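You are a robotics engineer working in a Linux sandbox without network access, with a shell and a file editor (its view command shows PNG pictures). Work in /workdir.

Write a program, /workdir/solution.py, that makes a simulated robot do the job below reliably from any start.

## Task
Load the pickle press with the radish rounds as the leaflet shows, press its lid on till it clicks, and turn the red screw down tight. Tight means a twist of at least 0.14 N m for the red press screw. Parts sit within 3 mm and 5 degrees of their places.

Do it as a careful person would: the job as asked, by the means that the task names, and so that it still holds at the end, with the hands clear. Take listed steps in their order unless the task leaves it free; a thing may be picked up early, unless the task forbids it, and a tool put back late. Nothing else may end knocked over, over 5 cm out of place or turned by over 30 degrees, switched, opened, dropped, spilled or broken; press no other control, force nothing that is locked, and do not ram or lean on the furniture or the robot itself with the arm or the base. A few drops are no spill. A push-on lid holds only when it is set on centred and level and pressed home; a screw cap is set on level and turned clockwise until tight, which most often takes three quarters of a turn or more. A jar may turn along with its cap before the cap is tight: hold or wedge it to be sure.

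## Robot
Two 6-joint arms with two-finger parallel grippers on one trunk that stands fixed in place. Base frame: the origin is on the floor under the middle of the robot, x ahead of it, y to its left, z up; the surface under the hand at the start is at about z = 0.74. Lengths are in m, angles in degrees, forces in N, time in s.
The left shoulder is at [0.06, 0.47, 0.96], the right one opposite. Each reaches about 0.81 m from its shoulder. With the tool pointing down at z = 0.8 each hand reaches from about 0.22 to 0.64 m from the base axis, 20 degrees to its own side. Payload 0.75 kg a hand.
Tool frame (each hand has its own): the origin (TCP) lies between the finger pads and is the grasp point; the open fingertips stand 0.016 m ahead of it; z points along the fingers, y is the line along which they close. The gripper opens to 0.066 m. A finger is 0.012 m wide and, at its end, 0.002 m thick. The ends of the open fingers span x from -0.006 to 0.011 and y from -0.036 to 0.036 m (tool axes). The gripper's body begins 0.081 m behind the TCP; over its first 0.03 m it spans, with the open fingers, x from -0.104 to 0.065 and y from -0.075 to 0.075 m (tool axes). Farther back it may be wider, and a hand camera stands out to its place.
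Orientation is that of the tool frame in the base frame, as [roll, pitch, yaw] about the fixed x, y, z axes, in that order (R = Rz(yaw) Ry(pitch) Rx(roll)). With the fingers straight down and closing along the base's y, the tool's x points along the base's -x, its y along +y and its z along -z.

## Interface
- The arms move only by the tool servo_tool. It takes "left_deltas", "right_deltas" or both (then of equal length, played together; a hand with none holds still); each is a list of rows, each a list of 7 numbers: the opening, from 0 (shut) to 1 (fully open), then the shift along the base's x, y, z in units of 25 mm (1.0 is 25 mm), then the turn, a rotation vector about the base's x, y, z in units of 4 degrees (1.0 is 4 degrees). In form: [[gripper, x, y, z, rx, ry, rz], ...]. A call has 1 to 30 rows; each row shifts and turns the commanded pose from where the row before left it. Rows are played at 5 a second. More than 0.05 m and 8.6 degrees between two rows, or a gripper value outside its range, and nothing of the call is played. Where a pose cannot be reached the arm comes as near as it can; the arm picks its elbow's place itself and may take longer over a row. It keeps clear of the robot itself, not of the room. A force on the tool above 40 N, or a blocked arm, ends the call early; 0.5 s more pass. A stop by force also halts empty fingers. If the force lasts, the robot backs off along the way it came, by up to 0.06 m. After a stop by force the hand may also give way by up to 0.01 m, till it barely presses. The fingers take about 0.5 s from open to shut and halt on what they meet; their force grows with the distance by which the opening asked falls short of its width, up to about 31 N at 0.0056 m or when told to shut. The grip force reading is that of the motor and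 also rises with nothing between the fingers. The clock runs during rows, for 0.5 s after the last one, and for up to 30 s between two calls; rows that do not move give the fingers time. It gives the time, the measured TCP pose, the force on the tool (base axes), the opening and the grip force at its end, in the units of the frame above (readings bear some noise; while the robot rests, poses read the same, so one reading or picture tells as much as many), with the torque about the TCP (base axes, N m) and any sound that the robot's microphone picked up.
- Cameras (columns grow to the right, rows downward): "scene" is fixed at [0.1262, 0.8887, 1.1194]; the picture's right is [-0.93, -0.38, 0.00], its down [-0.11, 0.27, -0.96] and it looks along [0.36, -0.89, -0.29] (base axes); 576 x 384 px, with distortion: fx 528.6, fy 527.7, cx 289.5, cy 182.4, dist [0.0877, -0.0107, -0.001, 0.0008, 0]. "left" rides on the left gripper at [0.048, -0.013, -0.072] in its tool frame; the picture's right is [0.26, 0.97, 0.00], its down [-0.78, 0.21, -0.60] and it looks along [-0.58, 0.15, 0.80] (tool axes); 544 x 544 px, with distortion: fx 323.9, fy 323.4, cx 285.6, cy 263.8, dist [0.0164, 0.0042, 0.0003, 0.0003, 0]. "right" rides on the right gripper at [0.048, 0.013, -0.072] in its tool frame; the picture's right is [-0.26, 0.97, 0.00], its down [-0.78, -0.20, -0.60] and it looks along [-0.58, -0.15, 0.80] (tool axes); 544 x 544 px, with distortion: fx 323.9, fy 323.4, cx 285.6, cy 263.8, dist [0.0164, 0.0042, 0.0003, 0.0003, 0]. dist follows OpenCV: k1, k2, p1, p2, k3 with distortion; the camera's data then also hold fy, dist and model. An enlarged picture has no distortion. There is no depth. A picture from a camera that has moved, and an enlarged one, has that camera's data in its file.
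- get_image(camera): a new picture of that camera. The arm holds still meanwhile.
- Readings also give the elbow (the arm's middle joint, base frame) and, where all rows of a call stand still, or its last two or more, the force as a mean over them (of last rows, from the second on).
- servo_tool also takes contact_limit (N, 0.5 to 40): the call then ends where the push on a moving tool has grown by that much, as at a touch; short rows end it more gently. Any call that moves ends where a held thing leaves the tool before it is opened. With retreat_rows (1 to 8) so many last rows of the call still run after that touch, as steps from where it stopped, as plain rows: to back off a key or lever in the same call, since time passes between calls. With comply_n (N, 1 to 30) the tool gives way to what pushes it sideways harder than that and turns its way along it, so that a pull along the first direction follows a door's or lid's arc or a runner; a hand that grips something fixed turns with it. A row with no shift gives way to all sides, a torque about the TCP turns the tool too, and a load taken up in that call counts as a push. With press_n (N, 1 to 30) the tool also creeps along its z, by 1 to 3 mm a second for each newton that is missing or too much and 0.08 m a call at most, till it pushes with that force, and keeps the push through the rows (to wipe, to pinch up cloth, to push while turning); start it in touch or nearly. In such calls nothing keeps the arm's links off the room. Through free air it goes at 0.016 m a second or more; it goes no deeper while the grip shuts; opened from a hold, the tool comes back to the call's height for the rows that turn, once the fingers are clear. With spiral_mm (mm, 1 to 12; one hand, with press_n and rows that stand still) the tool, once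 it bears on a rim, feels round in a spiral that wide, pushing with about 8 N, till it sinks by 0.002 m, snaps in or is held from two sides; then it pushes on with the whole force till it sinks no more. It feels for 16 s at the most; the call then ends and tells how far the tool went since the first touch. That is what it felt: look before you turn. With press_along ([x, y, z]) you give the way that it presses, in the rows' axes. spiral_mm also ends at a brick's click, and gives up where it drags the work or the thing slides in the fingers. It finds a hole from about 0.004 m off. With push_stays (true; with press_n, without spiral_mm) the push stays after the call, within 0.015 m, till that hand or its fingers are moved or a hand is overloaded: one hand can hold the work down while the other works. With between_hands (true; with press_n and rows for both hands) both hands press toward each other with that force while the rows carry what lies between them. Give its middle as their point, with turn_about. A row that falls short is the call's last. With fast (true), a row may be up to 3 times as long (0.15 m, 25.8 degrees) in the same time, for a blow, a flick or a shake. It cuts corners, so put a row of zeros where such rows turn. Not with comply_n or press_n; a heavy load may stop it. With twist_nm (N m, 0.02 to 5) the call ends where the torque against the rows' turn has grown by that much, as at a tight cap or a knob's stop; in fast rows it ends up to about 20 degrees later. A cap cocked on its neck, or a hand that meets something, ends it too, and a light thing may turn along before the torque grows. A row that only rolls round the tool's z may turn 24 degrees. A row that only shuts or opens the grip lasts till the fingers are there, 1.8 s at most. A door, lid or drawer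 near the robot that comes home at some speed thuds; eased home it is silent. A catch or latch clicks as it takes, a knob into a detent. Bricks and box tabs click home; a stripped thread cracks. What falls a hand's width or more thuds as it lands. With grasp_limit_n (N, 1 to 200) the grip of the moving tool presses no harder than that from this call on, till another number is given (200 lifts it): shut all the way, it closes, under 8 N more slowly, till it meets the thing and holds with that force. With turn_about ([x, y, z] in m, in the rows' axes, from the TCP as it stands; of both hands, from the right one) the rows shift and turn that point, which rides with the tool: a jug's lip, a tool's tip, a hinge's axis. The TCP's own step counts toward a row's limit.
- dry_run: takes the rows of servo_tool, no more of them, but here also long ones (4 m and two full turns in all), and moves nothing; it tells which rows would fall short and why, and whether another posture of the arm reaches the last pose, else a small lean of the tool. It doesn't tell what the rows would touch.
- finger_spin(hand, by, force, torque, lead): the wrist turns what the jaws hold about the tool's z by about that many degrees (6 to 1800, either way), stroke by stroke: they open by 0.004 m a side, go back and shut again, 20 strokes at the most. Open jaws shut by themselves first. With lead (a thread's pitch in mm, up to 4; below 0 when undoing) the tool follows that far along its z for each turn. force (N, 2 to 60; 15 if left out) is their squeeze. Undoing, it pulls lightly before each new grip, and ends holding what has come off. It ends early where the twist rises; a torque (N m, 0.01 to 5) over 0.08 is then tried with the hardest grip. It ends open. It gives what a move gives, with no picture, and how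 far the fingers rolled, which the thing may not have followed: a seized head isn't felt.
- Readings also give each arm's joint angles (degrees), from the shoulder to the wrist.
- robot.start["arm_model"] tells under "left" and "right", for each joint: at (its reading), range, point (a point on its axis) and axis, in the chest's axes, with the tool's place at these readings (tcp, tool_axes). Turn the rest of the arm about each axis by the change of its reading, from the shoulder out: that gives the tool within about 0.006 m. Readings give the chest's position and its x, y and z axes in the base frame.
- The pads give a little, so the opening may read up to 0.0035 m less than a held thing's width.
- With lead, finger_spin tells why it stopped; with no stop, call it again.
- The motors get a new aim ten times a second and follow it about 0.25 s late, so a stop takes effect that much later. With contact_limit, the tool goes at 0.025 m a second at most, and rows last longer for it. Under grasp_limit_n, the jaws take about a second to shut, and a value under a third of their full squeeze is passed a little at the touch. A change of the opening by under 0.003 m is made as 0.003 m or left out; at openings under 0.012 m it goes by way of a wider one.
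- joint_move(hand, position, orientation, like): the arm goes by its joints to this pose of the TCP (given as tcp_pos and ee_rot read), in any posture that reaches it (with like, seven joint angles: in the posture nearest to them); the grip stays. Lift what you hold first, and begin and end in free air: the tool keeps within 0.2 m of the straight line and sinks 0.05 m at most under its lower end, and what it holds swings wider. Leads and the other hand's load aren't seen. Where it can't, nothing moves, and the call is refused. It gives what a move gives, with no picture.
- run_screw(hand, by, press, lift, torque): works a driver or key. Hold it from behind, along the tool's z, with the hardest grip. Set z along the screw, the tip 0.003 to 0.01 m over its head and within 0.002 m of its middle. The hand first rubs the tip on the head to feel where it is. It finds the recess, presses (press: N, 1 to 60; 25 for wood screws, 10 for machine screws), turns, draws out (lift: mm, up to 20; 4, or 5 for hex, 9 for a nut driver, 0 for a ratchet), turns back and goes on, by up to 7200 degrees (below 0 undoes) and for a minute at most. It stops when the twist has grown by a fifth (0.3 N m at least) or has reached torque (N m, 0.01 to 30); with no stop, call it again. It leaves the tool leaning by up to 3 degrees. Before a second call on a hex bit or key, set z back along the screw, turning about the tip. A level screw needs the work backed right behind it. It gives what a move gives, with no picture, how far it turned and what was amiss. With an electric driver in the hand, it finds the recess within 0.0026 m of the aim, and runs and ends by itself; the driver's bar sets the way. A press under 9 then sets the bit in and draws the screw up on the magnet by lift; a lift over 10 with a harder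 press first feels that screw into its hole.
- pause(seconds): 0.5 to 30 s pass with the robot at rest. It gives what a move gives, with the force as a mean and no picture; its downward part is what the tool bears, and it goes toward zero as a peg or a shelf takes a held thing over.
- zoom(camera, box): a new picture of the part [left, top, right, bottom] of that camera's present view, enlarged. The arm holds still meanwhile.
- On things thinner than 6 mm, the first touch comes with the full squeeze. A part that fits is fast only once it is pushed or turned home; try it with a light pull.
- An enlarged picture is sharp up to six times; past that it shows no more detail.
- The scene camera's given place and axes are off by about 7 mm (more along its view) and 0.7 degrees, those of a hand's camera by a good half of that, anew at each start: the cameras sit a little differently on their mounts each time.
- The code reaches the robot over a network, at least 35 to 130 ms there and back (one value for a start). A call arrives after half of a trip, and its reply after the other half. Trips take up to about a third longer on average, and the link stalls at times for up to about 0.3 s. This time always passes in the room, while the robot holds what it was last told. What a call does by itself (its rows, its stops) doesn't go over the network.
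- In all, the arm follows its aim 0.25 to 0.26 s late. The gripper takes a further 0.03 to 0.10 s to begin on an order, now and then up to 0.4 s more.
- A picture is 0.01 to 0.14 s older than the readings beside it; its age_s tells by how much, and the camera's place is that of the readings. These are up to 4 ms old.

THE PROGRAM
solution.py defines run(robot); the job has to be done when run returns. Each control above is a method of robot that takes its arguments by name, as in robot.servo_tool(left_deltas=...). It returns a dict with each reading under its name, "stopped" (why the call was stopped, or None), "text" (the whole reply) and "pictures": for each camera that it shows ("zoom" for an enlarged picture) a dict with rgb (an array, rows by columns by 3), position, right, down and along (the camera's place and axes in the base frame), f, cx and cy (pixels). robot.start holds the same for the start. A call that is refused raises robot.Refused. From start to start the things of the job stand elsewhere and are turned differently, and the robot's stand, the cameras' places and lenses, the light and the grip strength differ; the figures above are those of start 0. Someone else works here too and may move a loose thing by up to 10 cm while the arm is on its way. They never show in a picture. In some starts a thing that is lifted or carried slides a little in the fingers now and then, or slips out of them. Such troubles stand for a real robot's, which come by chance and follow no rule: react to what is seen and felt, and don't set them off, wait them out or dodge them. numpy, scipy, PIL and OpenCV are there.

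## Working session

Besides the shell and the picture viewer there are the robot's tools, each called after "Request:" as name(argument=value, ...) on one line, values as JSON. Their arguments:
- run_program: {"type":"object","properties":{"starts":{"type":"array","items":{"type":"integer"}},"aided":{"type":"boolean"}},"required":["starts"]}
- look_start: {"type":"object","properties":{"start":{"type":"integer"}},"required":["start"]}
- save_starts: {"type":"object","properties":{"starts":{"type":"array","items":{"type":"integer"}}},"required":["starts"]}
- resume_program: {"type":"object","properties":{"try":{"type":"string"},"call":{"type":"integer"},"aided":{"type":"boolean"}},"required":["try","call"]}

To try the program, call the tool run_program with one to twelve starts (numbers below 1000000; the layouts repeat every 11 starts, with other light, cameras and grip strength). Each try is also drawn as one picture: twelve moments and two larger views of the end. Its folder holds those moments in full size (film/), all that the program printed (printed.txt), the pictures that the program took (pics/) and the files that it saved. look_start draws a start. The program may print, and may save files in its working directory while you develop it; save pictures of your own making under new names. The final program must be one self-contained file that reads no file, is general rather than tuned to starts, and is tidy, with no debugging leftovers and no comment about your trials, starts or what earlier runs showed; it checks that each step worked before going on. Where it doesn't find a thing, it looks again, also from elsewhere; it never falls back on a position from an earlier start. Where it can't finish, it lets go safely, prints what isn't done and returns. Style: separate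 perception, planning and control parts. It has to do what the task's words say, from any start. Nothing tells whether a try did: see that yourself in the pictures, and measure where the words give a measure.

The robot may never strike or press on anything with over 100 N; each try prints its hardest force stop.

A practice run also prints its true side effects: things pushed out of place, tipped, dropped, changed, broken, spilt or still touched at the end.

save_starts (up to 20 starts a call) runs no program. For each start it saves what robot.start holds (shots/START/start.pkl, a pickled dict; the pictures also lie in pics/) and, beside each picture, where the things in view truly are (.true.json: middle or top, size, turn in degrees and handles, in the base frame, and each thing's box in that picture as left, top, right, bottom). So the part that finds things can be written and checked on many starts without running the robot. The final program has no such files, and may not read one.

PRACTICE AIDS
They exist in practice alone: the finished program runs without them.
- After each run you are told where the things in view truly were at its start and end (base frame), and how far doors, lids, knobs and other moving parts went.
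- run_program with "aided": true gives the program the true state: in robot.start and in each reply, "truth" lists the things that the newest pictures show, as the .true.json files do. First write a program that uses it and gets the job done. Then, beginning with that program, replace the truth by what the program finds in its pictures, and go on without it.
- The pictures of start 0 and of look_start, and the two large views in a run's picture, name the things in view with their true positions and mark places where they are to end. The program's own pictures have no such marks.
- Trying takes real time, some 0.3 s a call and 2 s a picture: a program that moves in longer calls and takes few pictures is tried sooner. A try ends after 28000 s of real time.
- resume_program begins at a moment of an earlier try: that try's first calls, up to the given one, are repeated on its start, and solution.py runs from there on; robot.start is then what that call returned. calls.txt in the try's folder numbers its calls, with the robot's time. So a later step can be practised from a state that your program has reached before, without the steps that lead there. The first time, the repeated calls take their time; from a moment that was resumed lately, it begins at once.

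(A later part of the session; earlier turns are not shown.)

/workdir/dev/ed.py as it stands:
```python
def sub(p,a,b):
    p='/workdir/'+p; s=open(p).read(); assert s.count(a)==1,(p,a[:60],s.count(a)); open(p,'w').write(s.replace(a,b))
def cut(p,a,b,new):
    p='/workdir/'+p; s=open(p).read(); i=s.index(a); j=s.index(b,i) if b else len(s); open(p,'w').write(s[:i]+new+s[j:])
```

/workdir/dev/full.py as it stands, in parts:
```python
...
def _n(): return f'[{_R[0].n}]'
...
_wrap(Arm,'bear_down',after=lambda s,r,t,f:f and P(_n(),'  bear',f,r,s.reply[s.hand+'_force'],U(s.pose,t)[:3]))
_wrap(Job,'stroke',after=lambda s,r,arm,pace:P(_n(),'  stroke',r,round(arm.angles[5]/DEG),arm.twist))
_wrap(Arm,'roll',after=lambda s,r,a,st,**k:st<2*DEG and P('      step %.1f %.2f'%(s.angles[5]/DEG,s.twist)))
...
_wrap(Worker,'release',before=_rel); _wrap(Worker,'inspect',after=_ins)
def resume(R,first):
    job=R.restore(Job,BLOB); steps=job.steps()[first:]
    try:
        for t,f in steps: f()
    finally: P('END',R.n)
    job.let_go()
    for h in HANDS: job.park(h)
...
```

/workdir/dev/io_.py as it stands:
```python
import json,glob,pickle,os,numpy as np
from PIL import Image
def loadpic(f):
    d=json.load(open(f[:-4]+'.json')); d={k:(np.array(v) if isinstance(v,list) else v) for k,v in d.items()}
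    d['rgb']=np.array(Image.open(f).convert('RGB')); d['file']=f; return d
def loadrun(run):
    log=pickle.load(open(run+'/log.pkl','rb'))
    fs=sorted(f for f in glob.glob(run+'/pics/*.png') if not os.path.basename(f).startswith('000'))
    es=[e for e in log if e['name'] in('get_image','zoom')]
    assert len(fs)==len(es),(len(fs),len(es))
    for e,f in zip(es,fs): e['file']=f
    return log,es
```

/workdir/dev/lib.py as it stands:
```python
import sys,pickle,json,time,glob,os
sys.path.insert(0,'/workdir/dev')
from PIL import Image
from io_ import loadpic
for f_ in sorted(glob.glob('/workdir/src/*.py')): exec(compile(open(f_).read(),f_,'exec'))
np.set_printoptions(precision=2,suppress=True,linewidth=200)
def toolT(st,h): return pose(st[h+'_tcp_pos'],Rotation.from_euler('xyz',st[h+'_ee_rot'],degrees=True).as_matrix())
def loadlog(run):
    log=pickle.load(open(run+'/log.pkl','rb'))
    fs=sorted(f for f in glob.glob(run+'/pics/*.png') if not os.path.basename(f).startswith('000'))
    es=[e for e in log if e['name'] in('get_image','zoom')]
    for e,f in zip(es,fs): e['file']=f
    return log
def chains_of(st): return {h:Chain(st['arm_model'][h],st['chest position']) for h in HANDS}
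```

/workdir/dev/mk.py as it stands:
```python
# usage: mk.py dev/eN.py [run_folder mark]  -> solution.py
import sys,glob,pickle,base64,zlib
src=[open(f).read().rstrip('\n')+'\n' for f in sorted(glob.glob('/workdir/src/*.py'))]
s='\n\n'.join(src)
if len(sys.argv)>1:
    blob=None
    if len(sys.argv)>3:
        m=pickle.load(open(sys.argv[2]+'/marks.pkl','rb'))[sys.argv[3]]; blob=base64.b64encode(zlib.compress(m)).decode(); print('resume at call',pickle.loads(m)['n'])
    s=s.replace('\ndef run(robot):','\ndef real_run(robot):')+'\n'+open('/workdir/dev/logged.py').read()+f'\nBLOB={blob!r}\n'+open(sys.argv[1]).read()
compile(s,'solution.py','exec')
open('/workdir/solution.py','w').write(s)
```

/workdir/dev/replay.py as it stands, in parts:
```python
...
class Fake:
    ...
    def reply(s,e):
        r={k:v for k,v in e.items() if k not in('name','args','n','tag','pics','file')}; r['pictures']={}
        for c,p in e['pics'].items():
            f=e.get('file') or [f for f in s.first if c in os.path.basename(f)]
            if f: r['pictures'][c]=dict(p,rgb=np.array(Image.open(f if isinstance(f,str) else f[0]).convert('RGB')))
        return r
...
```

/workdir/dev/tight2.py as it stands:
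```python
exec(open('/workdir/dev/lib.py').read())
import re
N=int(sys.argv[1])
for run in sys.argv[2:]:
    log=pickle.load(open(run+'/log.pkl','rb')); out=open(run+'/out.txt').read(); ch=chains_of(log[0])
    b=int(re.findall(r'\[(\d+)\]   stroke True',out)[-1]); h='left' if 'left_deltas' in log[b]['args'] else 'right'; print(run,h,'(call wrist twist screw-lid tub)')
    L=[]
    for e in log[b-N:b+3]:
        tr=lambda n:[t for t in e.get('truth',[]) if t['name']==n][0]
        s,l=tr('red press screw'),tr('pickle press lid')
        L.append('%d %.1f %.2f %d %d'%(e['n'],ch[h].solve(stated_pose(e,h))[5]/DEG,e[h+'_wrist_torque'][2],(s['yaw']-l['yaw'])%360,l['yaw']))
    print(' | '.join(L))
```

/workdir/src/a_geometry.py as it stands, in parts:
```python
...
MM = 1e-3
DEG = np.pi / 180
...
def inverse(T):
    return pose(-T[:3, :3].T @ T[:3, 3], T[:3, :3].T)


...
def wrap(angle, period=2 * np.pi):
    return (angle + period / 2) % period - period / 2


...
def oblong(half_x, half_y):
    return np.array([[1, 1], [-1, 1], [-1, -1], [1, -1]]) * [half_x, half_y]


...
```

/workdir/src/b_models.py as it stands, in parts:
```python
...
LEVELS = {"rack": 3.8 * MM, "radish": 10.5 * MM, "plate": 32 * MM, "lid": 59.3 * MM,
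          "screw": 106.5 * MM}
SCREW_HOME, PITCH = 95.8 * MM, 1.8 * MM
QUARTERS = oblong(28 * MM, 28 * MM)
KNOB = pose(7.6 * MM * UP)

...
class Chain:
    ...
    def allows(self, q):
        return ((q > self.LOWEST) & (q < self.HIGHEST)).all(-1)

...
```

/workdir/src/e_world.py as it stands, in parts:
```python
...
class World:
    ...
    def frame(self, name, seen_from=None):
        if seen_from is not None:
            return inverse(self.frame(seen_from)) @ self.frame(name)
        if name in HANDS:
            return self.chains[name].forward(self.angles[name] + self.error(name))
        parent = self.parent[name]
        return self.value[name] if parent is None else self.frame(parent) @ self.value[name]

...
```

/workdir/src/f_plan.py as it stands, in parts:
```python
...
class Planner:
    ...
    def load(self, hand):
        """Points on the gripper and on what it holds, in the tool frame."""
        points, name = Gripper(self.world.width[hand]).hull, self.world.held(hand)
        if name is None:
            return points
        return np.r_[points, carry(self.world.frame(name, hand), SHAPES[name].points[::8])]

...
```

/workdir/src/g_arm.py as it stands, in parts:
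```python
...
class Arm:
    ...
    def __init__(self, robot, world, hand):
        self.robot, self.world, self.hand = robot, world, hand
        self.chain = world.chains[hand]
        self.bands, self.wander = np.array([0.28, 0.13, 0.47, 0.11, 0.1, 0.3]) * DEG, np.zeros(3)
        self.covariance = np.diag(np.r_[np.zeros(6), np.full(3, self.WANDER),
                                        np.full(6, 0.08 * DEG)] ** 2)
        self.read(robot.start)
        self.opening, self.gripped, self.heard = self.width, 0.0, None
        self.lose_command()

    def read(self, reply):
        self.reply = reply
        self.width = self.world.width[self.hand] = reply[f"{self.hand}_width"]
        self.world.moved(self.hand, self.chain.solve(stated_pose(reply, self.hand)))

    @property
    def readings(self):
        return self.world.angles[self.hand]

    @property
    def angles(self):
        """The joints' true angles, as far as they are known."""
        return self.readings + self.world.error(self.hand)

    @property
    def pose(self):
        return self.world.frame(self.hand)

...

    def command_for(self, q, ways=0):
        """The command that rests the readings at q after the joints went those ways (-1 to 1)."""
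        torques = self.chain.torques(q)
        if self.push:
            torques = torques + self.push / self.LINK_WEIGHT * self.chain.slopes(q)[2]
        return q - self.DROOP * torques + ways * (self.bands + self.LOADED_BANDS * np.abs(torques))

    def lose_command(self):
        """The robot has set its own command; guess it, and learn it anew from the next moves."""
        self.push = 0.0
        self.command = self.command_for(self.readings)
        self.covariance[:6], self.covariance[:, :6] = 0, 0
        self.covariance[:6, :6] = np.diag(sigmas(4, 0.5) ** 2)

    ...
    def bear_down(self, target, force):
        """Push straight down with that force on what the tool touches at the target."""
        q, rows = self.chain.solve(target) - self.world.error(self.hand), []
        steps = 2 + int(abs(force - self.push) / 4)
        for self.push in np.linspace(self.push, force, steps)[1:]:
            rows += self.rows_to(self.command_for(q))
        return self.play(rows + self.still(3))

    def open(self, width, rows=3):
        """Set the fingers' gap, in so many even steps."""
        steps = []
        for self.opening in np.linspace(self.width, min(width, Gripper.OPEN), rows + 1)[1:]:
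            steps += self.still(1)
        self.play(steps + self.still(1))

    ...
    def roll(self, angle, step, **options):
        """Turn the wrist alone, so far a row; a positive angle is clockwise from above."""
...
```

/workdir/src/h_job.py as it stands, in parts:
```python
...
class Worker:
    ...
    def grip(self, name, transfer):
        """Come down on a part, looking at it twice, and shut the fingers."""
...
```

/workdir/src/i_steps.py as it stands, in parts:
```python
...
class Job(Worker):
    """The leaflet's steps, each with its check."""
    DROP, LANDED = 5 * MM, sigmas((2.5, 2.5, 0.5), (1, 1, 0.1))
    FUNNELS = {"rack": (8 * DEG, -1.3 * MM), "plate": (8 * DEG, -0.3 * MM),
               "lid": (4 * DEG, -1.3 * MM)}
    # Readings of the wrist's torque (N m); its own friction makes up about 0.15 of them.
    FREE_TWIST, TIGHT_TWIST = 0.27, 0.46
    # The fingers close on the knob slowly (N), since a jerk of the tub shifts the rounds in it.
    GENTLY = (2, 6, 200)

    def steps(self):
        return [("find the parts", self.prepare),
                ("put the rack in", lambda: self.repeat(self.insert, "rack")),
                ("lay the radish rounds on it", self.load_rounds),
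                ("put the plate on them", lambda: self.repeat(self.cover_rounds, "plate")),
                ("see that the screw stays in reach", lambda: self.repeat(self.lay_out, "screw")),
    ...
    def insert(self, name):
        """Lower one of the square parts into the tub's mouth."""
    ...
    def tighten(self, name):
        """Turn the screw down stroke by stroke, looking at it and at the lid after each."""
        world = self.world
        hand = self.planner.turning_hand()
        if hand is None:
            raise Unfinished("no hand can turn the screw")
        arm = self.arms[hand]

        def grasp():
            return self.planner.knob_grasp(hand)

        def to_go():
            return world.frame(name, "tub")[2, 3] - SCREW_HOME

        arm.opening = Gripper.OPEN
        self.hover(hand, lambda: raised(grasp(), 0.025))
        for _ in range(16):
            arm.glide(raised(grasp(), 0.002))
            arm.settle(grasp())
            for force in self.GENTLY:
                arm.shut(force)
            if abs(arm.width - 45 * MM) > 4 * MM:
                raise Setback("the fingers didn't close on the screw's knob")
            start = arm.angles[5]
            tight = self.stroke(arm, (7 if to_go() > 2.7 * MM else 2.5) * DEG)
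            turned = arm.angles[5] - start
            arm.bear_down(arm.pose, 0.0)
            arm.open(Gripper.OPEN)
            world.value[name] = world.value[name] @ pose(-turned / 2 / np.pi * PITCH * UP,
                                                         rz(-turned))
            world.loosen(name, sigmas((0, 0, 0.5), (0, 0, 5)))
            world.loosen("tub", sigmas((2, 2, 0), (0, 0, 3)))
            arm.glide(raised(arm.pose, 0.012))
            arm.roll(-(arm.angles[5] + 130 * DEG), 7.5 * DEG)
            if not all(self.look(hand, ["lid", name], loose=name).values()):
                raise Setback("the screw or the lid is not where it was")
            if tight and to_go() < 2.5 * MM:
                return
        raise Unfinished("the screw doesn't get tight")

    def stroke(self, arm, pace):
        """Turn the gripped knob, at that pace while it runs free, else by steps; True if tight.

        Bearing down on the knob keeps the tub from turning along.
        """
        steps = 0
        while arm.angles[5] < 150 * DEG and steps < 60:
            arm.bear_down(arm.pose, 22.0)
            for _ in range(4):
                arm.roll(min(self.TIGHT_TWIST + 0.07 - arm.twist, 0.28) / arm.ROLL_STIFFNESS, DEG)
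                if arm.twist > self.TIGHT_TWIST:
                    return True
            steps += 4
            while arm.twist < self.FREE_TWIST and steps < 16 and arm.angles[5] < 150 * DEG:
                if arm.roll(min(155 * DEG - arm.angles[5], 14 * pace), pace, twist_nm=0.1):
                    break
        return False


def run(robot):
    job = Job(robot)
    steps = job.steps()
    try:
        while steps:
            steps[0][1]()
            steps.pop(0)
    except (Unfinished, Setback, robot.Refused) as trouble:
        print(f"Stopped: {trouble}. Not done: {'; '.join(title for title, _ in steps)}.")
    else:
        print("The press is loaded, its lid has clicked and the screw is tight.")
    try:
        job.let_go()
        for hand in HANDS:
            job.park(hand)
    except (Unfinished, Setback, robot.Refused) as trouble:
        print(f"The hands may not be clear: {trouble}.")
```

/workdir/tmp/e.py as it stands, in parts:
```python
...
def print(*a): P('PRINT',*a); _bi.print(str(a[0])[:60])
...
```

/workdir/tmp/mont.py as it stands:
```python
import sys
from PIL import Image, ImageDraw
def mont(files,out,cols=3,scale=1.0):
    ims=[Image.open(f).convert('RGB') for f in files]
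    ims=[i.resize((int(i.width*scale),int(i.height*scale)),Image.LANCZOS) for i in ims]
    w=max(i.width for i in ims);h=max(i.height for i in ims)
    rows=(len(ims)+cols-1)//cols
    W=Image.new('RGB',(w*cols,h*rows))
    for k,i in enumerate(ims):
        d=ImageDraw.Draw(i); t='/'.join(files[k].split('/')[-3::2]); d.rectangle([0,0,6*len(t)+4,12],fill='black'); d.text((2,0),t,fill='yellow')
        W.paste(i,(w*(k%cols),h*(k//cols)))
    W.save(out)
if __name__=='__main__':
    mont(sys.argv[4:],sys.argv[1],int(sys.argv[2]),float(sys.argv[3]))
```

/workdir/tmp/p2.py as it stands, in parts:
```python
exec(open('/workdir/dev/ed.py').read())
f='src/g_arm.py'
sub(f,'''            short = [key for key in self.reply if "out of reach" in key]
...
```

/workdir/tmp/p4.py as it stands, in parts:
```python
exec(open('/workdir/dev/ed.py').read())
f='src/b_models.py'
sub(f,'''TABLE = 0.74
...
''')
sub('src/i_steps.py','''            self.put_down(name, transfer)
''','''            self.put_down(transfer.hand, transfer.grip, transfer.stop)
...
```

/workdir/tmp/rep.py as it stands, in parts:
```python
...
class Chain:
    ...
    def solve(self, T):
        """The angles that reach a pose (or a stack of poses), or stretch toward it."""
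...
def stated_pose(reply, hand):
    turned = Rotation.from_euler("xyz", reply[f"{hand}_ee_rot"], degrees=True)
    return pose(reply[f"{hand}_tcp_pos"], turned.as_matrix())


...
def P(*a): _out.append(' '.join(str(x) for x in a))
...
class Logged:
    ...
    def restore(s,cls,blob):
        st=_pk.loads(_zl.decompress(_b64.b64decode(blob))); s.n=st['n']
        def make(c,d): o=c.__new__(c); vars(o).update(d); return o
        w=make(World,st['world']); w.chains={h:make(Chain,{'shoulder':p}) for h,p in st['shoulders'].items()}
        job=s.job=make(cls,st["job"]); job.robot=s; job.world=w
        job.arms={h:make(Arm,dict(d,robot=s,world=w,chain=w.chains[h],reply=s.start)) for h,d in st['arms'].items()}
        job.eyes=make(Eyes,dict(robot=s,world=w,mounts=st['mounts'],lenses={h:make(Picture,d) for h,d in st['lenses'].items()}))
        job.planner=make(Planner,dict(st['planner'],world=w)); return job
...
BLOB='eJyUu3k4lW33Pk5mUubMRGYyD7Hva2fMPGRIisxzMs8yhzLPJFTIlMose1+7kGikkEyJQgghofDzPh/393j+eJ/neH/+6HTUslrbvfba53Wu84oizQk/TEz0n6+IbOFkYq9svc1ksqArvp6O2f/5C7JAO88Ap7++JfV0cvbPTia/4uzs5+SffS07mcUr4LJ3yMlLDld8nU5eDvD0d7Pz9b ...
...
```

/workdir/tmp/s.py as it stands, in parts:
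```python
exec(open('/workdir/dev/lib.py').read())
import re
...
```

```bash
cd /workdir && export OMP_NUM_THREADS=1; cat dev/res.sh; python3 - <<'E'
import sys; sys.path.insert(0,'/workdir/dev')
from ed import *
sub('src/b_models.py','SCREW_HOME, PITCH = 95.8 * MM, 1.8 * MM\n','# The height of the tight screw over the lid\'s foot, and its thread.\nSCREW_HOME, PITCH = 37.1 * MM, 1.8 * MM\n')
sub('src/b_models.py','''QUARTERS = oblong(28 * MM, 28 * MM)
''','')
sub('src/b_models.py','''          "screw": 106.5 * MM}
''','''          "screw": 106.5 * MM}
QUARTERS = oblong(28 * MM, 28 * MM)
''')
sub('src/g_arm.py','''    def command_for(self''','''    @property
    def squeeze(self):
        return self.reply[f"{self.hand}_grip_force"]

    def command_for(self''')
sub('src/i_steps.py','FREE_TWIST, TIGHT_TWIST = 0.27, 0.46','FREE_TWIST, FIRM_TWIST, TIGHT_TWIST = 0.27, 0.36, 0.46')
sub('src/i_steps.py','''        """Turn the screw down stroke by stroke, looking at it and at the lid after each."""
''','''        """Turn the screw down stroke by stroke, looking at it and at the lid after each.

        It is tight when it resists and is seen to be home. If it seems a little
        short of that, it has to resist again in a new grip.
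        """
''')
sub('src/i_steps.py','''        arm = self.arms[hand]

        def grasp():''','''        arm, resisted = self.arms[hand], 0

        def grasp():''')
sub('src/i_steps.py','world.frame(name, "tub")[2, 3] - SCREW_HOME','world.frame(name, "lid")[2, 3] - SCREW_HOME')
sub('src/i_steps.py','''            start = arm.angles[5]
            tight = self.stroke(arm, (7 if to_go() > 2.7 * MM else 2.5) * DEG)
''','''            start, pace = arm.angles[5], (7 if to_go() > 1.9 * MM else 2.5) * DEG
            resisted = resisted + 1 if self.stroke(arm, pace) > self.FIRM_TWIST else 0
''')
sub('src/i_steps.py','if tight and to_go() < 2.5 * MM:','if resisted and to_go() < min(resisted, 3) * 0.5 * MM:')
cut('src/i_steps.py','    def stroke(self','\n\ndef run(','''    def stroke(self, arm, pace):
        """Turn the gripped knob, at that pace while it runs free, else by steps.

        Bearing down on the knob keeps the tub from turning along, as far as the
        fingers' friction allows. Tells the twist at which the knob went no further.
        """
        push, twist = 0.6 * arm.squeeze, 0.0

        def holds():
            return arm.width > arm.gripped - 1.5 * MM

        for step in range(36):
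            if step % 4 == 0:
                arm.bear_down(arm.pose, push)
            arm.roll(min(self.TIGHT_TWIST + 0.07 - arm.twist, 0.28) / arm.ROLL_STIFFNESS, DEG)
            twist = max(twist, holds() * arm.twist)
            while step in (3, 7, 11) and twist < self.FREE_TWIST and holds():
                if arm.roll(min(155 * DEG - arm.angles[5], 14 * pace), pace, twist_nm=0.1) or (
                        arm.twist > self.FREE_TWIST or arm.angles[5] > 150 * DEG):
                    break
            if twist > self.TIGHT_TWIST or not holds():
                break
            if arm.angles[5] > 150 * DEG:
                return 0.0
        return twist
''')
E
sed -n '/def stroke/,/return twist/p' src/i_steps.py
```

```text
#!/bin/bash
# usage: res.sh run_folder mark first_step_index
cd /workdir; (cat dev/full.py; echo "experiment=lambda R:resume(R,$3)") > tmp/e.py; python3 dev/mk.py tmp/e.py "$1" "$2"
    def stroke(self, arm, pace):
        """Turn the gripped knob, at that pace while it runs free, else by steps.

        Bearing down on the knob keeps the tub from turning along, as far as the
        fingers' friction allows. Tells the twist at which the knob went no further.
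        """
        push, twist = 0.6 * arm.squeeze, 0.0

        def holds():
            return arm.width > arm.gripped - 1.5 * MM

        for step in range(36):
            if step % 4 == 0:
                arm.bear_down(arm.pose, push)
            arm.roll(min(self.TIGHT_TWIST + 0.07 - arm.twist, 0.28) / arm.ROLL_STIFFNESS, DEG)
            twist = max(twist, holds() * arm.twist)
            while step in (3, 7, 11) and twist < self.FREE_TWIST and holds():
                if arm.roll(min(155 * DEG - arm.angles[5], 14 * pace), pace, twist_nm=0.1) or (
                        arm.twist > self.FREE_TWIST or arm.angles[5] > 150 * DEG):
                    break
            if twist > self.TIGHT_TWIST or not holds():
                break
            if arm.angles[5] > 150 * DEG:
                return 0.0
        return twist
```

```bash
cd /workdir && export OMP_NUM_THREADS=1; python3 - <<'E'
import sys; sys.path.insert(0,'/workdir/dev')
from ed import *
cut('src/i_steps.py','    def stroke(self','\n\ndef run(','''    def stroke(self, arm, pace):
        """Turn the gripped knob, at that pace while it runs free, else by steps.

        Bearing down on the knob keeps the tub from turning along, but the
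        fingers slide off if the push nears their squeeze. Tells the twist with
        which the knob resisted in the end: none if the wrist's stroke ran out.
        """
        push, twists = 0.6 * arm.squeeze, [0.0]

        def going():
            return (arm.width > arm.gripped - 1.5 * MM and arm.angles[5] < 150 * DEG
                    and twists[-1] < self.TIGHT_TWIST)

        while going() and len(twists) < 36:
            arm.bear_down(arm.pose, push)
            for _ in range(4):
                if going():
                    more = min(self.TIGHT_TWIST + 0.07 - arm.twist, 0.28)
                    arm.roll(more / arm.ROLL_STIFFNESS, DEG)
                    twists.append(arm.twist if going() else 0.0)
            while going() and len(twists) < 16 and arm.twist < self.FREE_TWIST:
                if arm.roll(min(155 * DEG - arm.angles[5], 14 * pace), pace, twist_nm=0.1):
                    break
        return max(twists[-4:]) if arm.angles[5] < 150 * DEG else 0.0
''')
sub('dev/full.py',"P(_n(),'  stroke',r,","P(_n(),'  stroke',round(r,2),")
E
sed -i 's/stroke True/stroke /' dev/tight2.py
sed -i "s/def resume(R,first):/def resume(R,first):\n    Worker.losses=collections.Counter()/" dev/full.py
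dev/res.sh runs/040_start153 'tighten screw' 8; grep -n "MARK tighten" runs/040_start15[39]/out.txt runs/045_start170/out.txt runs/040_start161/out.txt
```

```text
resume at call 495
runs/040_start153/out.txt:560:MARK tighten screw call 495
runs/040_start159/out.txt:478:MARK tighten screw call 402
runs/045_start170/out.txt:435:MARK tighten screw call 320
runs/040_start161/out.txt:684:MARK tighten screw call 512
```

Request:
resume_program(try="040_start153", call=495, aided=true)

```text
start 153: the program ran to its end; ended at 1416 s after 229 calls; force stops 0; side effects: none; picture: runs/046_start153/film.png
truly, at the start (base frame, m): pickle press tub middle [0.453, 0.095, 0.773], turned -90.0 degrees; drain rack middle [0.303, 0.104, 0.753], turned -92.0 degrees; pressure plate middle [0.285, 0.246, 0.751], turned 162.0 degrees; radish round middle [0.287, -0.057, 0.758], turned 60.0 degrees; radish round middle [0.361, -0.025, 0.759], turned -90.0 degrees; radish round middle [0.614, 0.081, 0.751], turned -164.0 degrees; radish round middle [0.545, -0.036, 0.755], turned 153.0 degrees; pickle press lid middle [0.454, 0.246, 0.757], turned -85.0 degrees; red press screw middle [0.595, 0.273, 0.761], turned 59.0 degrees; steel tea infuser middle [0.283, -0.13, 0.762], turned -90.0 degrees; radish dish middle [0.395, -0.025, 0.744], turned -90.0 degrees; tea ball middle [0.353, -0.13, 0.751], turned -90.0 degrees; blue guest cup middle [0.423, -0.13, 0.773], turned -90.0 degrees; wooden saucer middle [0.523, -0.13, 0.746], turned -90.0 degrees; pink napkin middle [0.367, -0.33, 0.746], its own corners [[0.253, -0.239, 0.744], [0.266, -0.483, 0.753], [0.369, -0.256, 0.745], [0.502, -0.224, 0.744]], 66% lying open; blue cup lid middle [0.62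, -0.16, 0.755], turned -90.0 degrees
truly, at the end (base frame, m): pickle press tub middle [0.451, 0.106, 0.773], turned -96.0 degrees; drain rack middle [0.452, 0.106, 0.756], turned -96.0 degrees; pressure plate middle [0.452, 0.106, 0.783], turned -6.0 degrees; radish round middle [0.426, 0.136, 0.761], turned -93.0 degrees; radish round middle [0.482, 0.131, 0.761], turned -117.0 degrees; radish round middle [0.421, 0.081, 0.761], turned -107.0 degrees; pickle press lid middle [0.451, 0.106, 0.816], turned -97.0 degrees; red press screw middle [0.451, 0.106, 0.823], turned -7.0 degrees; pink napkin middle [0.367, -0.33, 0.746], its own corners [[0.253, -0.239, 0.744], [0.266, -0.483, 0.753], [0.369, -0.256, 0.745], [0.502, -0.224, 0.744]], 66% lying open; steel tea infuser middle [0.283, -0.13, 0.762], turned -90.0 degrees; tea ball middle [0.353, -0.13, 0.751], turned -90.0 degrees; blue guest cup middle [0.423, -0.13, 0.773], turned -90.0 degrees
```

```bash
cd /workdir && export OMP_NUM_THREADS=1; cat > dev/tight3.py <<'E'
# the last stroke(s) of aided runs, also resumed ones
exec(open('/workdir/dev/lib.py').read())
import re
for run in sys.argv[1:]:
    log={e['n']:e for e in pickle.load(open(run+'/log.pkl','rb'))[1:]}; out=open(run+'/out.txt').read()
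    ch=chains_of(pickle.load(open('/workdir/shots/0/start.pkl','rb'))); S=re.findall(r'\[(\d+)\]   stroke (\S+)',out); L=[]
    tr=lambda e,n:[t for t in e.get('truth',[]) if t['name']==n][0]
    for b,r in S:
        b=int(b); a=max(n for n,e in log.items() if n<b and e['args'].get('grasp_limit_n')==200); h='left' if 'left_deltas' in log[b]['args'] else 'right'; A,B=log[a],log[b]
        L.append('%s w%.0f z%.0f t%d'%(r,(B[h+'_width']-A[h+'_width'])/MM,(A[h+'_tcp_pos'][2]-B[h+'_tcp_pos'][2])/MM,wrap(tr(B,'pickle press lid')['yaw']-tr(A,'pickle press lid')['yaw'],360)))
    es=[e for n,e in log.items() if n>=min(int(S[0][0])-16,a) and any(t['name']=='red press screw' for t in e.get('truth',[]))]
    d=-np.diff([tr(e,'red press screw')['yaw']-tr(e,'pickle press lid')['yaw'] for e in es])%360; d[d>340]-=360
    est=[e['est'] for e in log.values() if 'est' in e][-1]
    print(run[-12:],'%.0fN'%B[h+'_grip_force'],'turned',d.sum(),'home %.2f'%((inverse(est['lid'][0])@est['screw'][0])[2,3]/MM),'|',' | '.join(L))
    print('     ',' '.join('%.2f/%d/%d'%(e[h+'_wrist_torque'][2],(tr(e,'red press screw')['yaw']-tr(e,'pickle press lid')['yaw'])%360,tr(e,'pickle press lid')['yaw']%10) for n,e in log.items() if max(a,b-14)<=n<=b))
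E
python3 dev/tight3.py runs/046_start153; dev/res.sh runs/045_start170 'tighten screw' 8
```

```text
046_start153 19N turned 2160.0 home 37.22 | 0.0 w0 z3 t0 | 0.0 w0 z3 t0 | 0.0 w0 z3 t0 | 0.0 w0 z3 t0 | 0.0 w0 z3 t0 | 0.0 w0 z2 t0 | 0.0 w0 z2 t0 | 0.26 w-2 z5 t-6 | 0.47 w0 z1 t-2
      0.04/90/6 -0.02/90/6 0.39/89/6 0.44/90/5 0.44/90/5 0.40/89/5 0.01/89/5 0.35/90/4 0.47/89/4
resume at call 320
```

Request:
resume_program(try="045_start170", call=320, aided=true)

```text
start 170: the program ran to its end; ended at 1113 s after 219 calls; force stops 0; side effects: none; picture: runs/047_start170/film.png
truly, at the start (base frame, m): pickle press tub middle [0.453, -0.055, 0.773], turned -90.0 degrees; drain rack middle [0.312, -0.057, 0.753], turned -80.0 degrees; pressure plate middle [0.297, 0.082, 0.751], turned -99.0 degrees; radish round middle [0.317, -0.179, 0.759], turned 179.0 degrees; radish round middle [0.383, -0.182, 0.759], turned -9.0 degrees; radish round middle [0.56, -0.09, 0.751], turned 122.0 degrees; radish round middle [0.582, -0.16, 0.751], turned 82.0 degrees; pickle press lid middle [0.442, 0.088, 0.757], turned -92.0 degrees; red press screw middle [0.558, -0.029, 0.761], turned -121.0 degrees; steel tea infuser middle [0.283, -0.28, 0.762], turned -90.0 degrees; blue guest cup middle [0.423, -0.28, 0.773], turned -90.0 degrees; tea ball middle [0.353, -0.28, 0.751], turned -90.0 degrees; radish dish middle [0.378, -0.178, 0.744], turned -84.0 degrees; wooden saucer middle [0.523, -0.28, 0.746], turned -90.0 degrees; screw holder middle [0.565, 0.02, 0.755], turned -90.0 degrees; pink napkin middle [0.367, -0.48, 0.746], its own corners [[0.253, -0.389, 0.744], [0.266, -0.633, 0.753], [0.369, -0.406, 0.745], [0.502, -0.374, 0.744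]], 66% lying open
truly, at the end (base frame, m): pickle press tub middle [0.459, -0.053, 0.773], turned -95.0 degrees; drain rack middle [0.459, -0.053, 0.756], turned -95.0 degrees; pressure plate middle [0.461, -0.052, 0.783], turned -5.0 degrees; radish round middle [0.433, -0.023, 0.761], turned -162.0 degrees; radish round middle [0.428, -0.078, 0.761], turned -129.0 degrees; radish round middle [0.489, -0.029, 0.761], turned 129.0 degrees; pickle press lid middle [0.459, -0.053, 0.816], turned 175.0 degrees; red press screw middle [0.459, -0.053, 0.823], turned -80.0 degrees; steel tea infuser middle [0.283, -0.28, 0.762], turned -90.0 degrees; pink napkin middle [0.367, -0.48, 0.746], its own corners [[0.253, -0.389, 0.744], [0.266, -0.633, 0.753], [0.369, -0.406, 0.745], [0.502, -0.374, 0.744]], 66% lying open; tea ball middle [0.353, -0.28, 0.751], turned -90.0 degrees; blue guest cup middle [0.423, -0.28, 0.773], turned -90.0 degrees; radish dish middle [0.378, -0.178, 0.744], turned -84.0 degrees; wooden saucer middle [0.523, -0.28, 0.746], turned -90.0 degrees; blue cup lid middle [0.62, -0.31, 0.755], turned -90.0 degrees
```

```bash
cd /workdir && export OMP_NUM_THREADS=1; python3 dev/tight3.py runs/047_start170; sed -i 's/max(a,b-14)/max(a,b-int(os.environ.get("N",14)))/' dev/tight3.py; python3 - <<'E'
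exec(open('/workdir/dev/lib.py').read())
import re
run='runs/046_start153'; log={e['n']:e for e in pickle.load(open(run+'/log.pkl','rb'))[1:]}; out=open(run+'/out.txt').read(); ch=chains_of(pickle.load(open('/workdir/shots/0/start.pkl','rb')))
b=int(re.findall(r'\[(\d+)\]   stroke',out)[-2]); a=max(n for n,e in log.items() if n<b and e['args'].get('grasp_limit_n')==200); h='left' if 'left_deltas' in log[b]['args'] else 'right'
L=[]
for n in range(a,b+1):
    e=log[n]; tr=lambda n:[t for t in e.get('truth',[]) if t['name']==n][0]; s,l=tr('red press screw'),tr('pickle press lid')
    L.append('%.0f %.2f %.0f %.0f %.0f %d %d%s'%(ch[h].solve(stated_pose(e,h))[5]/DEG,e[h+'_wrist_torque'][2],e[h+'_force'][2],(log[a][h+'_tcp_pos'][2]-e[h+'_tcp_pos'][2])/MM,e[h+'_width']/MM,(s['yaw']-l['yaw'])%360,l['yaw'],' STOP'*bool(e['stopped'])))
print(' | '.join(L))
E
```

```text
047_start170 24N turned 2175.0 home 37.17 | 0.0 w0 z2 t0 | 0.0 w-0 z2 t0 | 0.0 w-0 z2 t0 | 0.0 w0 z3 t-1 | 0.0 w0 z2 t0 | 0.0 w0 z2 t-1 | 0.0 w-0 z2 t0 | 0.51 w0 z1 t-2
      0.45/110/7 0.42/110/7 0.41/110/7 0.38/109/7 0.38/109/7 0.37/108/7 0.38/108/7 0.39/108/6 0.30/108/6 0.41/107/6 0.38/106/6 0.36/106/6 0.43/105/6 0.39/105/6 0.51/105/6
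-145 0.05 -0 0 47 161 -89 | -145 -0.12 10 0 47 161 -89 | -144 0.10 9 0 47 160 -89 | -143 0.09 10 0 47 159 -89 | -142 0.11 11 0 47 158 -89 | -141 0.10 9 0 47 157 -89 | -105 0.12 9 1 47 122 -89 | -71 0.06 1 1 47 90 -91 STOP | -71 0.02 15 1 47 89 -91 | -71 0.38 11 1 47 90 -92 | -70 0.36 15 1 47 90 -92 | -69 0.42 13 1 47 90 -92 | -69 0.38 13 1 47 90 -92 | -69 0.00 12 1 47 90 -92 | -69 0.34 14 1 47 90 -93 | -68 0.45 12 1 47 90 -93 | -68 0.42 13 1 47 90 -93 | -67 0.42 13 2 47 90 -93 | -67 -0.02 11 2 47 90 -93 | -67 0.34 14 2 47 90 -93 | -66 0.39 14 2 47 89 -93 | -65 0.35 15 2 47 90 -94 | -64 0.34 14 3 47 90 -94 | -64 -0.04 11 3 47 90 -94 | -64 0.30 15 3 47 90 -94 | -63 0.38 13 3 47 90 -94 | -63 0.38 13 3 46 90 -94 | -62 0.39 12 3 46 90 -94 | -62 -0.03 10 3 46 90 -94 | -62 0.34 14 3 46 90 -94 | -61 0.32 12 3 46 90 -94 | -60 0.19 12 4 46 89 -94 | -59 0.16 14 4 46 89 -94 | -59 -0.09 11 4 46 90 -95 | -58 0.24 12 4 46 90 -95 | -57 0.26 12 4 46 90 -95 | -55 0.13 12 5 45 90 -95
```

```bash
cd /workdir && python3 - <<'E'
import re,glob,numpy as np
for f in sorted(glob.glob('runs/03[058]*/out.txt')+glob.glob('runs/04[035]*/out.txt')):
    v=[float(x) for x in re.findall(r'step \S+ (\S+)',open(f).read())][:28]
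    if len(v)==28: print(f[5:17],'%.2f/%.2f'%(np.median(v),max(v)),end='  ')
E
```

```text
030_start110 0.13/0.18  030_start112 0.15/0.20  030_start113 0.15/0.19  030_start114 0.14/0.19  030_start116 0.17/0.23  030_start118 0.14/0.18  035_start124 0.16/0.18  035_start126 0.15/0.20  038_start138 0.17/0.21  038_start139 0.12/0.17  038_start140 0.15/0.19  038_start141 0.18/0.22  038_start142 0.07/0.13  038_start143 0.14/0.17  038_start144 0.11/0.18  038_start145 0.15/0.19  038_start147 0.15/0.19  038_start148 0.15/0.20  040_start151 0.14/0.19  040_start152 0.19/0.24  040_start153 0.08/0.12  040_start154 0.13/0.16  040_start155 0.13/0.17  040_start156 0.16/0.20  040_start157 0.16/0.18  040_start158 0.14/0.21  040_start159 0.14/0.20  040_start160 0.18/0.21  040_start161 0.12/0.17  043_start163 0.20/0.24  043_start165 0.14/0.19  043_start166 0.11/0.16  043_start168 0.14/0.19  045_start170 0.15/0.19  045_start181 0.15/0.19  045_start192 0.14/0.19  
```

```bash
cd /workdir && export OMP_NUM_THREADS=1; python3 - <<'E'
import sys; sys.path.insert(0,'/workdir/dev')
from ed import *
sub('src/g_arm.py','''        self.lose_command()

    def read(''','''        self.idling = [0.15]
        self.lose_command()

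    def read(''')
sub('src/g_arm.py','''    @property
    def twist(self):
        """The torque of the wrist, clockwise from above."""
        return self.reply[f"{self.hand}_wrist_torque"][2]
''','''    @property
    def torque(self):
        """The wrist's torque as read, clockwise from above."""
        return self.reply[f"{self.hand}_wrist_torque"][2]

    @property
    def twist(self):
        """The torque beyond the wrist's friction, which is what it reads when idling."""
        return self.torque - np.median(self.idling)
''')
sub('src/i_steps.py','''    # Readings of the wrist's torque (N m); its own friction makes up about 0.15 of them.
    FREE_TWIST, FIRM_TWIST, TIGHT_TWIST = 0.27, 0.36, 0.46
''','''    # Twists (N m): the most while the screw runs free, the least that counts, and the aim.
    FREE_TWIST, FIRM_TWIST, TIGHT_TWIST = 0.12, 0.2, 0.32
''')
sub('src/i_steps.py','''            start, pace = arm.angles[5], (7 if to_go() > 1.9 * MM else 2.5) * DEG
            resisted = resisted + 1 if self.stroke(arm, pace) > self.FIRM_TWIST else 0
''','''            start = arm.angles[5]
            twist = self.stroke(arm, far=to_go() > 1.9 * MM)
            resisted = resisted + 1 if twist > self.FIRM_TWIST else 0
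''')
cut('src/i_steps.py','    def stroke(self','\n\ndef run(','''    def stroke(self, arm, far):
        """Turn the gripped knob, briskly while it runs free and far from home, else by steps.

        Bearing down on the knob keeps the tub from turning along, but the
        fingers slide off if the push nears their squeeze. Tells the twist with
        which the knob resisted in the end: none if the wrist's stroke ran out.
        """
        push, pace, twists = 0.65 * arm.squeeze, (7 if far else 2.5) * DEG, [0.0]

        def going():
            return (arm.width > arm.gripped - 1.5 * MM and arm.angles[5] < 150 * DEG
                    and twists[-1] < self.TIGHT_TWIST)

        while going() and len(twists) < 36:
            arm.bear_down(arm.pose, push)
            for _ in range(4):
                if going():
                    more = min(self.TIGHT_TWIST + 0.07 - arm.twist, 0.28)
                    arm.roll(more / arm.ROLL_STIFFNESS, DEG)
                    if far and len(twists) <= 4:
                        arm.idling.append(arm.torque)
                    twists.append(arm.twist if going() else 0.0)
            while going() and len(twists) < 16 and arm.twist < self.FREE_TWIST:
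                if arm.roll(min(155 * DEG - arm.angles[5], 14 * pace), pace, twist_nm=0.1):
                    break
        return max(twists[-4:]) if arm.angles[5] < 150 * DEG else 0.0
''')
sub('dev/full.py',"after=lambda s,r,arm,pace:P(","after=lambda s,r,arm,far:P(")
sub('dev/full.py',"    job=R.restore(Job,BLOB); ","    job=R.restore(Job,BLOB); [vars(a).setdefault('idling',[0.15]) for a in job.arms.values()]; ")
E
python3 dev/mk.py dev/full.py
```

```text
(no output)
```

Request:
run_program(starts=[153,159], aided=true)

```text
start 153: the program ran to its end; ended at 1094 s after 545 calls; force stops 0; side effects: none; picture: runs/048_start153/film.png
truly, at the start (base frame, m): pickle press tub middle [0.453, 0.095, 0.773], turned -90.0 degrees; drain rack middle [0.303, 0.104, 0.753], turned -92.0 degrees; pressure plate middle [0.285, 0.246, 0.751], turned 162.0 degrees; radish round middle [0.287, -0.057, 0.758], turned 60.0 degrees; radish round middle [0.361, -0.025, 0.759], turned -90.0 degrees; radish round middle [0.614, 0.081, 0.751], turned -164.0 degrees; radish round middle [0.545, -0.036, 0.755], turned 153.0 degrees; pickle press lid middle [0.454, 0.246, 0.757], turned -85.0 degrees; red press screw middle [0.595, 0.273, 0.761], turned 59.0 degrees; steel tea infuser middle [0.283, -0.13, 0.762], turned -90.0 degrees; radish dish middle [0.395, -0.025, 0.744], turned -90.0 degrees; tea ball middle [0.353, -0.13, 0.751], turned -90.0 degrees; blue guest cup middle [0.423, -0.13, 0.773], turned -90.0 degrees; wooden saucer middle [0.523, -0.13, 0.746], turned -90.0 degrees; pink napkin middle [0.367, -0.33, 0.746], its own corners [[0.253, -0.239, 0.744], [0.266, -0.483, 0.753], [0.369, -0.256, 0.745], [0.502, -0.224, 0.744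]], 66% lying open; blue cup lid middle [0.62, -0.16, 0.755], turned -90.0 degrees
truly, at the end (base frame, m): pickle press tub middle [0.451, 0.11, 0.773], turned -93.0 degrees; drain rack middle [0.451, 0.109, 0.756], turned -93.0 degrees; pressure plate middle [0.452, 0.109, 0.783], turned 87.0 degrees; radish round middle [0.425, 0.139, 0.761], turned -92.0 degrees; radish round middle [0.48, 0.134, 0.761], turned -111.0 degrees; radish round middle [0.422, 0.083, 0.761], turned 42.0 degrees; pickle press lid middle [0.451, 0.11, 0.816], turned -93.0 degrees; red press screw middle [0.451, 0.11, 0.823], turned -4.0 degrees; pink napkin middle [0.367, -0.33, 0.746], its own corners [[0.253, -0.239, 0.744], [0.266, -0.483, 0.753], [0.369, -0.256, 0.745], [0.502, -0.224, 0.744]], 66% lying open; steel tea infuser middle [0.283, -0.13, 0.762], turned -90.0 degrees; tea ball middle [0.353, -0.13, 0.751], turned -90.0 degrees; blue guest cup middle [0.423, -0.13, 0.773], turned -90.0 degrees
the radish 3 is not where it was; trying again
The press is loaded, its lid has clicked and the screw is ti

start 159: the program ran to its end; ended at 1066 s after 529 calls; force stops 0; side effects: none; picture: runs/048_start159/film.png
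truly, at the start (base frame, m): pickle press tub middle [0.453, -0.055, 0.773], turned -90.0 degrees; drain rack middle [0.312, -0.057, 0.753], turned -80.0 degrees; pressure plate middle [0.297, 0.082, 0.751], turned -99.0 degrees; radish round middle [0.317, -0.179, 0.759], turned 179.0 degrees; radish round middle [0.383, -0.182, 0.759], turned -9.0 degrees; radish round middle [0.56, -0.09, 0.751], turned 122.0 degrees; radish round middle [0.582, -0.16, 0.751], turned 82.0 degrees; pickle press lid middle [0.442, 0.088, 0.757], turned -92.0 degrees; red press screw middle [0.558, -0.029, 0.761], turned -121.0 degrees; blue guest cup middle [0.423, -0.28, 0.773], turned -90.0 degrees; steel tea infuser middle [0.283, -0.28, 0.762], turned -90.0 degrees; tea ball middle [0.353, -0.28, 0.751], turned -90.0 degrees; radish dish middle [0.378, -0.178, 0.744], turned -84.0 degrees; wooden saucer middle [0.523, -0.28, 0.746], turned -90.0 degrees; screw holder middle [0.565, 0.02, 0.755], turned -90.0 degrees; pink napkin middle [0.367, -0.48, 0.746], its own corners [[0.253, -0.389, 0.744], [0.266, -0.633, 0.753], [0.369, -0.406, 0.745], [0.502, -0.374, 0.744]], 66% lying open
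truly, at the end (base frame, m): pickle press tub middle [0.46, -0.06, 0.773], turned -93.0 degrees; drain rack middle [0.461, -0.059, 0.756], turned -93.0 degrees; pressure plate middle [0.459, -0.059, 0.783], turned 177.0 degrees; radish round middle [0.429, -0.085, 0.761], turned 175.0 degrees; radish round middle [0.487, -0.089, 0.761], turned -21.0 degrees; pickle press lid middle [0.46, -0.06, 0.816], turned 177.0 degrees; red press screw middle [0.46, -0.06, 0.823], turned -138.0 degrees; steel tea infuser middle [0.283, -0.28, 0.762], turned -90.0 degrees; pink napkin middle [0.367, -0.48, 0.746], its own corners [[0.253, -0.389, 0.744], [0.266, -0.633, 0.753], [0.369, -0.406, 0.745], [0.502, -0.374, 0.744]], 66% lying open; tea ball middle [0.353, -0.28, 0.751], turned -90.0 degrees; blue guest cup middle [0.423, -0.28, 0.773], turned -90.0 degrees; radish dish middle [0.378, -0.178, 0.744], turned -84.0 degrees; wooden saucer middle [0.523, -0.28, 0.746], turned -90.0 degrees; blue cup lid middle [0.62, -0.31, 0.755], turned -90.0 degrees
The press is loaded, its lid has clicked and the screw is ti
```

```bash
cd /workdir; export OMP_NUM_THREADS=1; python3 dev/tight3.py runs/048_start15*; python3 dev/fin.py runs/048_start15*
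```

```text
048_start153 20N turned 2161.0 home 37.23 | 0.0 w0 z2 t0 | 0.0 w0 z2 t0 | 0.0 w0 z2 t0 | 0.0 w0 z3 t-1 | 0.0 w0 z3 t0 | 0.0 w0 z3 t0 | 0.0 w0 z2 t0 | 0.34 w-0 z2 t-2
      0.02/93/8 0.29/93/8 0.32/92/8 0.33/92/8 0.33/91/8 0.00/91/8 0.29/91/8 0.33/90/8 0.42/89/8 0.36/89/8 0.04/89/8 0.39/89/8 0.42/90/7 0.31/90/7 0.45/89/7
048_start159 23N turned 2176.0 home 37.15 | 0.0 w0 z2 t0 | 0.0 w0 z3 t0 | 0.0 w0 z2 t0 | 0.0 w0 z2 t-1 | 0.0 w0 z2 t0 | 0.0 w0 z2 t-1 | 0.0 w0 z2 t-1 | 0.32 w0 z1 t-2
      0.36/54/8 0.37/53/8 0.32/52/8 0.38/51/8 0.43/50/8 0.33/50/8 0.37/50/7 0.38/50/7 0.37/49/7 0.36/48/7 0.33/48/7 0.39/47/7 0.35/47/7 0.40/46/7 0.46/46/7
153 early [1.  0.2 0.7 2. ] late [0.5 0.5 0.6 1.8] from rack [0.7 1.4 0.7 1. ] shift [-0.3  0.1] rack [ 0.7 -1.1] [ 0.4 -1.1] drags 3
159 early [1.5 0.5 0.1 1.6] late [1.9 0.7 0.5 2. ] from rack [2.  0.7 1.  0.6] shift [-0.1  0.4] rack [0.9 0.9] [0.8 1.1] drags 3
```

```bash
cd /workdir && export OMP_NUM_THREADS=1; (time timeout 550 python3 dev/t10.py radish 8) 2>&1 | cut -c1-200
```

```text
0: 4 7ra 4 7 4 7ra 4 6ra 
1: 4 4 4 7ra 4 4 4 4 
2: 4 4 4 8ra 4!cup 16ra(0.65,-0.10) 4 4 
3: 4 4 4 5 9ra 3 inf(0.55,0.02) 4 
4: 4 7ra 4!cup 10ra 4 6 4 4 
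5: 4 4 4 5 8ra 8ra 4 8ra 
6: 8ra 4 12ra 4 inf(0.67,-0.03) 6 4 8ra 
7: 4 3 11ra 4 4 4 4 4 
8: 4 6ra 4 7ra inf(0.68,0.11) 8ra 5 8ra 
9: 4 9ra 4 9 9ra 8ra 4 4 
10: 4 7ra 9ra 5 4 5 inf(0.68,0.07) 7ra 
inf 0.045454545454545456 touch 0.022727272727272728 time 0.10728269002654335 0.14914345741271973

real	0m10.068s
user	0m9.754s
sys	0m0.293s
```

```bash
cd /workdir && export OMP_NUM_THREADS=1; (time timeout 560 python3 dev/t10.py screw 7) 2>&1 | cut -c1-220; python3 dev/moves.py 'runs/03[5-9]*' 'runs/04[0358]*' 2>&1 | tail -30 | cut -c1-160
```

```text
0: 5fa 6fa 5fa 5fa 2 3 3 
1: 5fa 5fa 5ri 5fa 5fa 4 6fa 
2: 3 3 8fa 18sc(0.63,-0.03) 5fa 8ri 2 
3: 6fa 7fa 7fa 5fa 6fa inf(0.65,0.02) 5fa 
4: 3 2 3 9ri 5fa 7fa 5fa 
5: inf(0.55,-0.02) 5fa 7fa 6 6fa 6fa inf(0.62,-0.01) 
6: 5fa 2 3!cup 2 5ri 5fa 2!cup 
7: 5 inf(0.70,-0.06) 8fa 5fa 3 6fa 6fa 
8: 4 7fa inf(0.65,0.01) 5 inf(0.67,0.05) 6fa 8fa 
9: 7fa 5fa 4 6fa 6fa 5fa 5fa 
10: 5fa 2 3 3 5fa 5 2 
inf 0.07792207792207792 touch 0.025974025974025976 time 0.7954492011627594 1.5634994506835938

real	1m1.916s
user	0m55.825s
sys	0m5.556s
038_start143 92 radish round [0.312, 0.096, 0.751] [-49.   4.   0.] yaw 78.0 79.0 tilt 0
040_start153 253 pressure plate [0.3, 0.102, 0.751] [10. 72.  0.] yaw -180.0 -179.0 tilt 0
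040_start154 65 radish round [0.309, 0.094, 0.751] [-47. -20.   0.] yaw 82.0 88.0 tilt 0
040_start155 218 pressure plate [0.29, 0.115, 0.751] [ 38. -68.   0.] yaw -91.0 -92.0 tilt 0
040_start157 19 drain rack [0.298, 0.035, 0.753] [22. 21.  0.] yaw -81.0 -81.0 tilt 0
040_start161 391 pressure plate [0.351, -0.101, 0.751] [-10.  79.   0.] yaw -96.0 -95.0 tilt 0
043_start165 18 drain rack [0.31, 0.095, 0.753] [-29.  -9.   0.] yaw -88.0 -88.0 tilt 0
043_start166 18 drain rack [0.291, -0.037, 0.753] [ 26. -30.   0.] yaw -94.0 -95.0 tilt 0
045_start170 195 pressure plate [0.297, 0.082, 0.751] [-13. -77.   0.] yaw -99.0 -99.0 tilt 0
045_start181 18 drain rack [0.312, -0.057, 0.753] [-32. -30.   0.] yaw -80.0 -80.0 tilt 0
048_start153 47 radish round [0.545, -0.036, 0.755] [ 74. -34.  -4.] yaw 153.0 -146.0 tilt 0
```

```bash
cd /workdir && grep -H "TAKE screw\|PRINT.*screw.*again\|PRINT Stop" runs/035_start126/out.txt runs/038_start148/out.txt runs/040_start159/out.txt runs/045*/out.txt runs/048_start159/out.txt | cut -c6-110; echo; grep -h "TAKE" runs/040*/out.txt runs/043*/out.txt | awk '{k=$3; c=($3=="radish")?$5:$4; if(c>m[k])m[k]=c; if(c>9)print} END{for(k in m)print k,m[k]}'; python3 dev/pics.py 045_start170 271 273 280 2>&1 | tail -1; cat dev/pics.py | head -12
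```

```text
035_start126/out.txt:[212] TAKE screw 12.0 right shank head 50 vert 42 stop
035_start126/out.txt:PRINT the screw is not between the fingers; trying again
035_start126/out.txt:[220] TAKE screw 8.9 right faces head 150 vert 32 stop
035_start126/out.txt:[284] TAKE screw 2.0 right screw head 90 vert 33 
038_start148/out.txt:[237] TAKE screw 10.7 left faces head -119 vert 43 stop
038_start148/out.txt:[256] TAKE screw 1.9 left screw head -30 vert 33 
040_start159/out.txt:[314] TAKE screw 11.9 right shank head 50 vert 42 stop
040_start159/out.txt:[368] TAKE screw 4.4 right screw head -150 vert 45 
045_start170/out.txt:[269] TAKE screw 14.2 left faces head -119 vert 43 stop
045_start170/out.txt:[288] TAKE screw 2.0 left screw head -150 vert 35 
045_start170/out.txt:PRINT the screw is not where it was; trying again
045_start170/out.txt:[294] TAKE screw 2.6 left screw head 90 vert 22 
045_start181/out.txt:[227] TAKE screw 12.1 right shank head 50 vert 42 stop
045_start181/out.txt:[278] TAKE screw 3.7 right screw head -150 vert 40 
045_start192/out.txt:[240] TAKE screw 11.9 right shank head 50 vert 42 stop
045_start192/out.txt:[313] TAKE screw 4.3 right screw head -150 vert 45 
048_start159/out.txt:[233] TAKE screw 12.5 right shank head 50 vert 42 stop
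048_start159/out.txt:[286] TAKE screw 4.5 right screw head -150 vert 45 

[314] TAKE screw 11.9 right shank head 50 vert 42 stop
[115] TAKE radish 2 9.7 left radish head 160 vert 32 stop
radish 9.7
lid 2.1
plate 2.6
screw 11.9
rack 
KeyError: 'file'
# usage: pics.py run call call ... -> tmp/m.png
exec(open('/workdir/dev/lib.py').read())
log=loadlog('runs/'+sys.argv[1]); fs=[log[int(c)]['file'] for c in sys.argv[2:]]
os.system(f'python3 tmp/mont.py tmp/m.png {min(len(fs),4)} 0.6 '+' '.join(fs))
```

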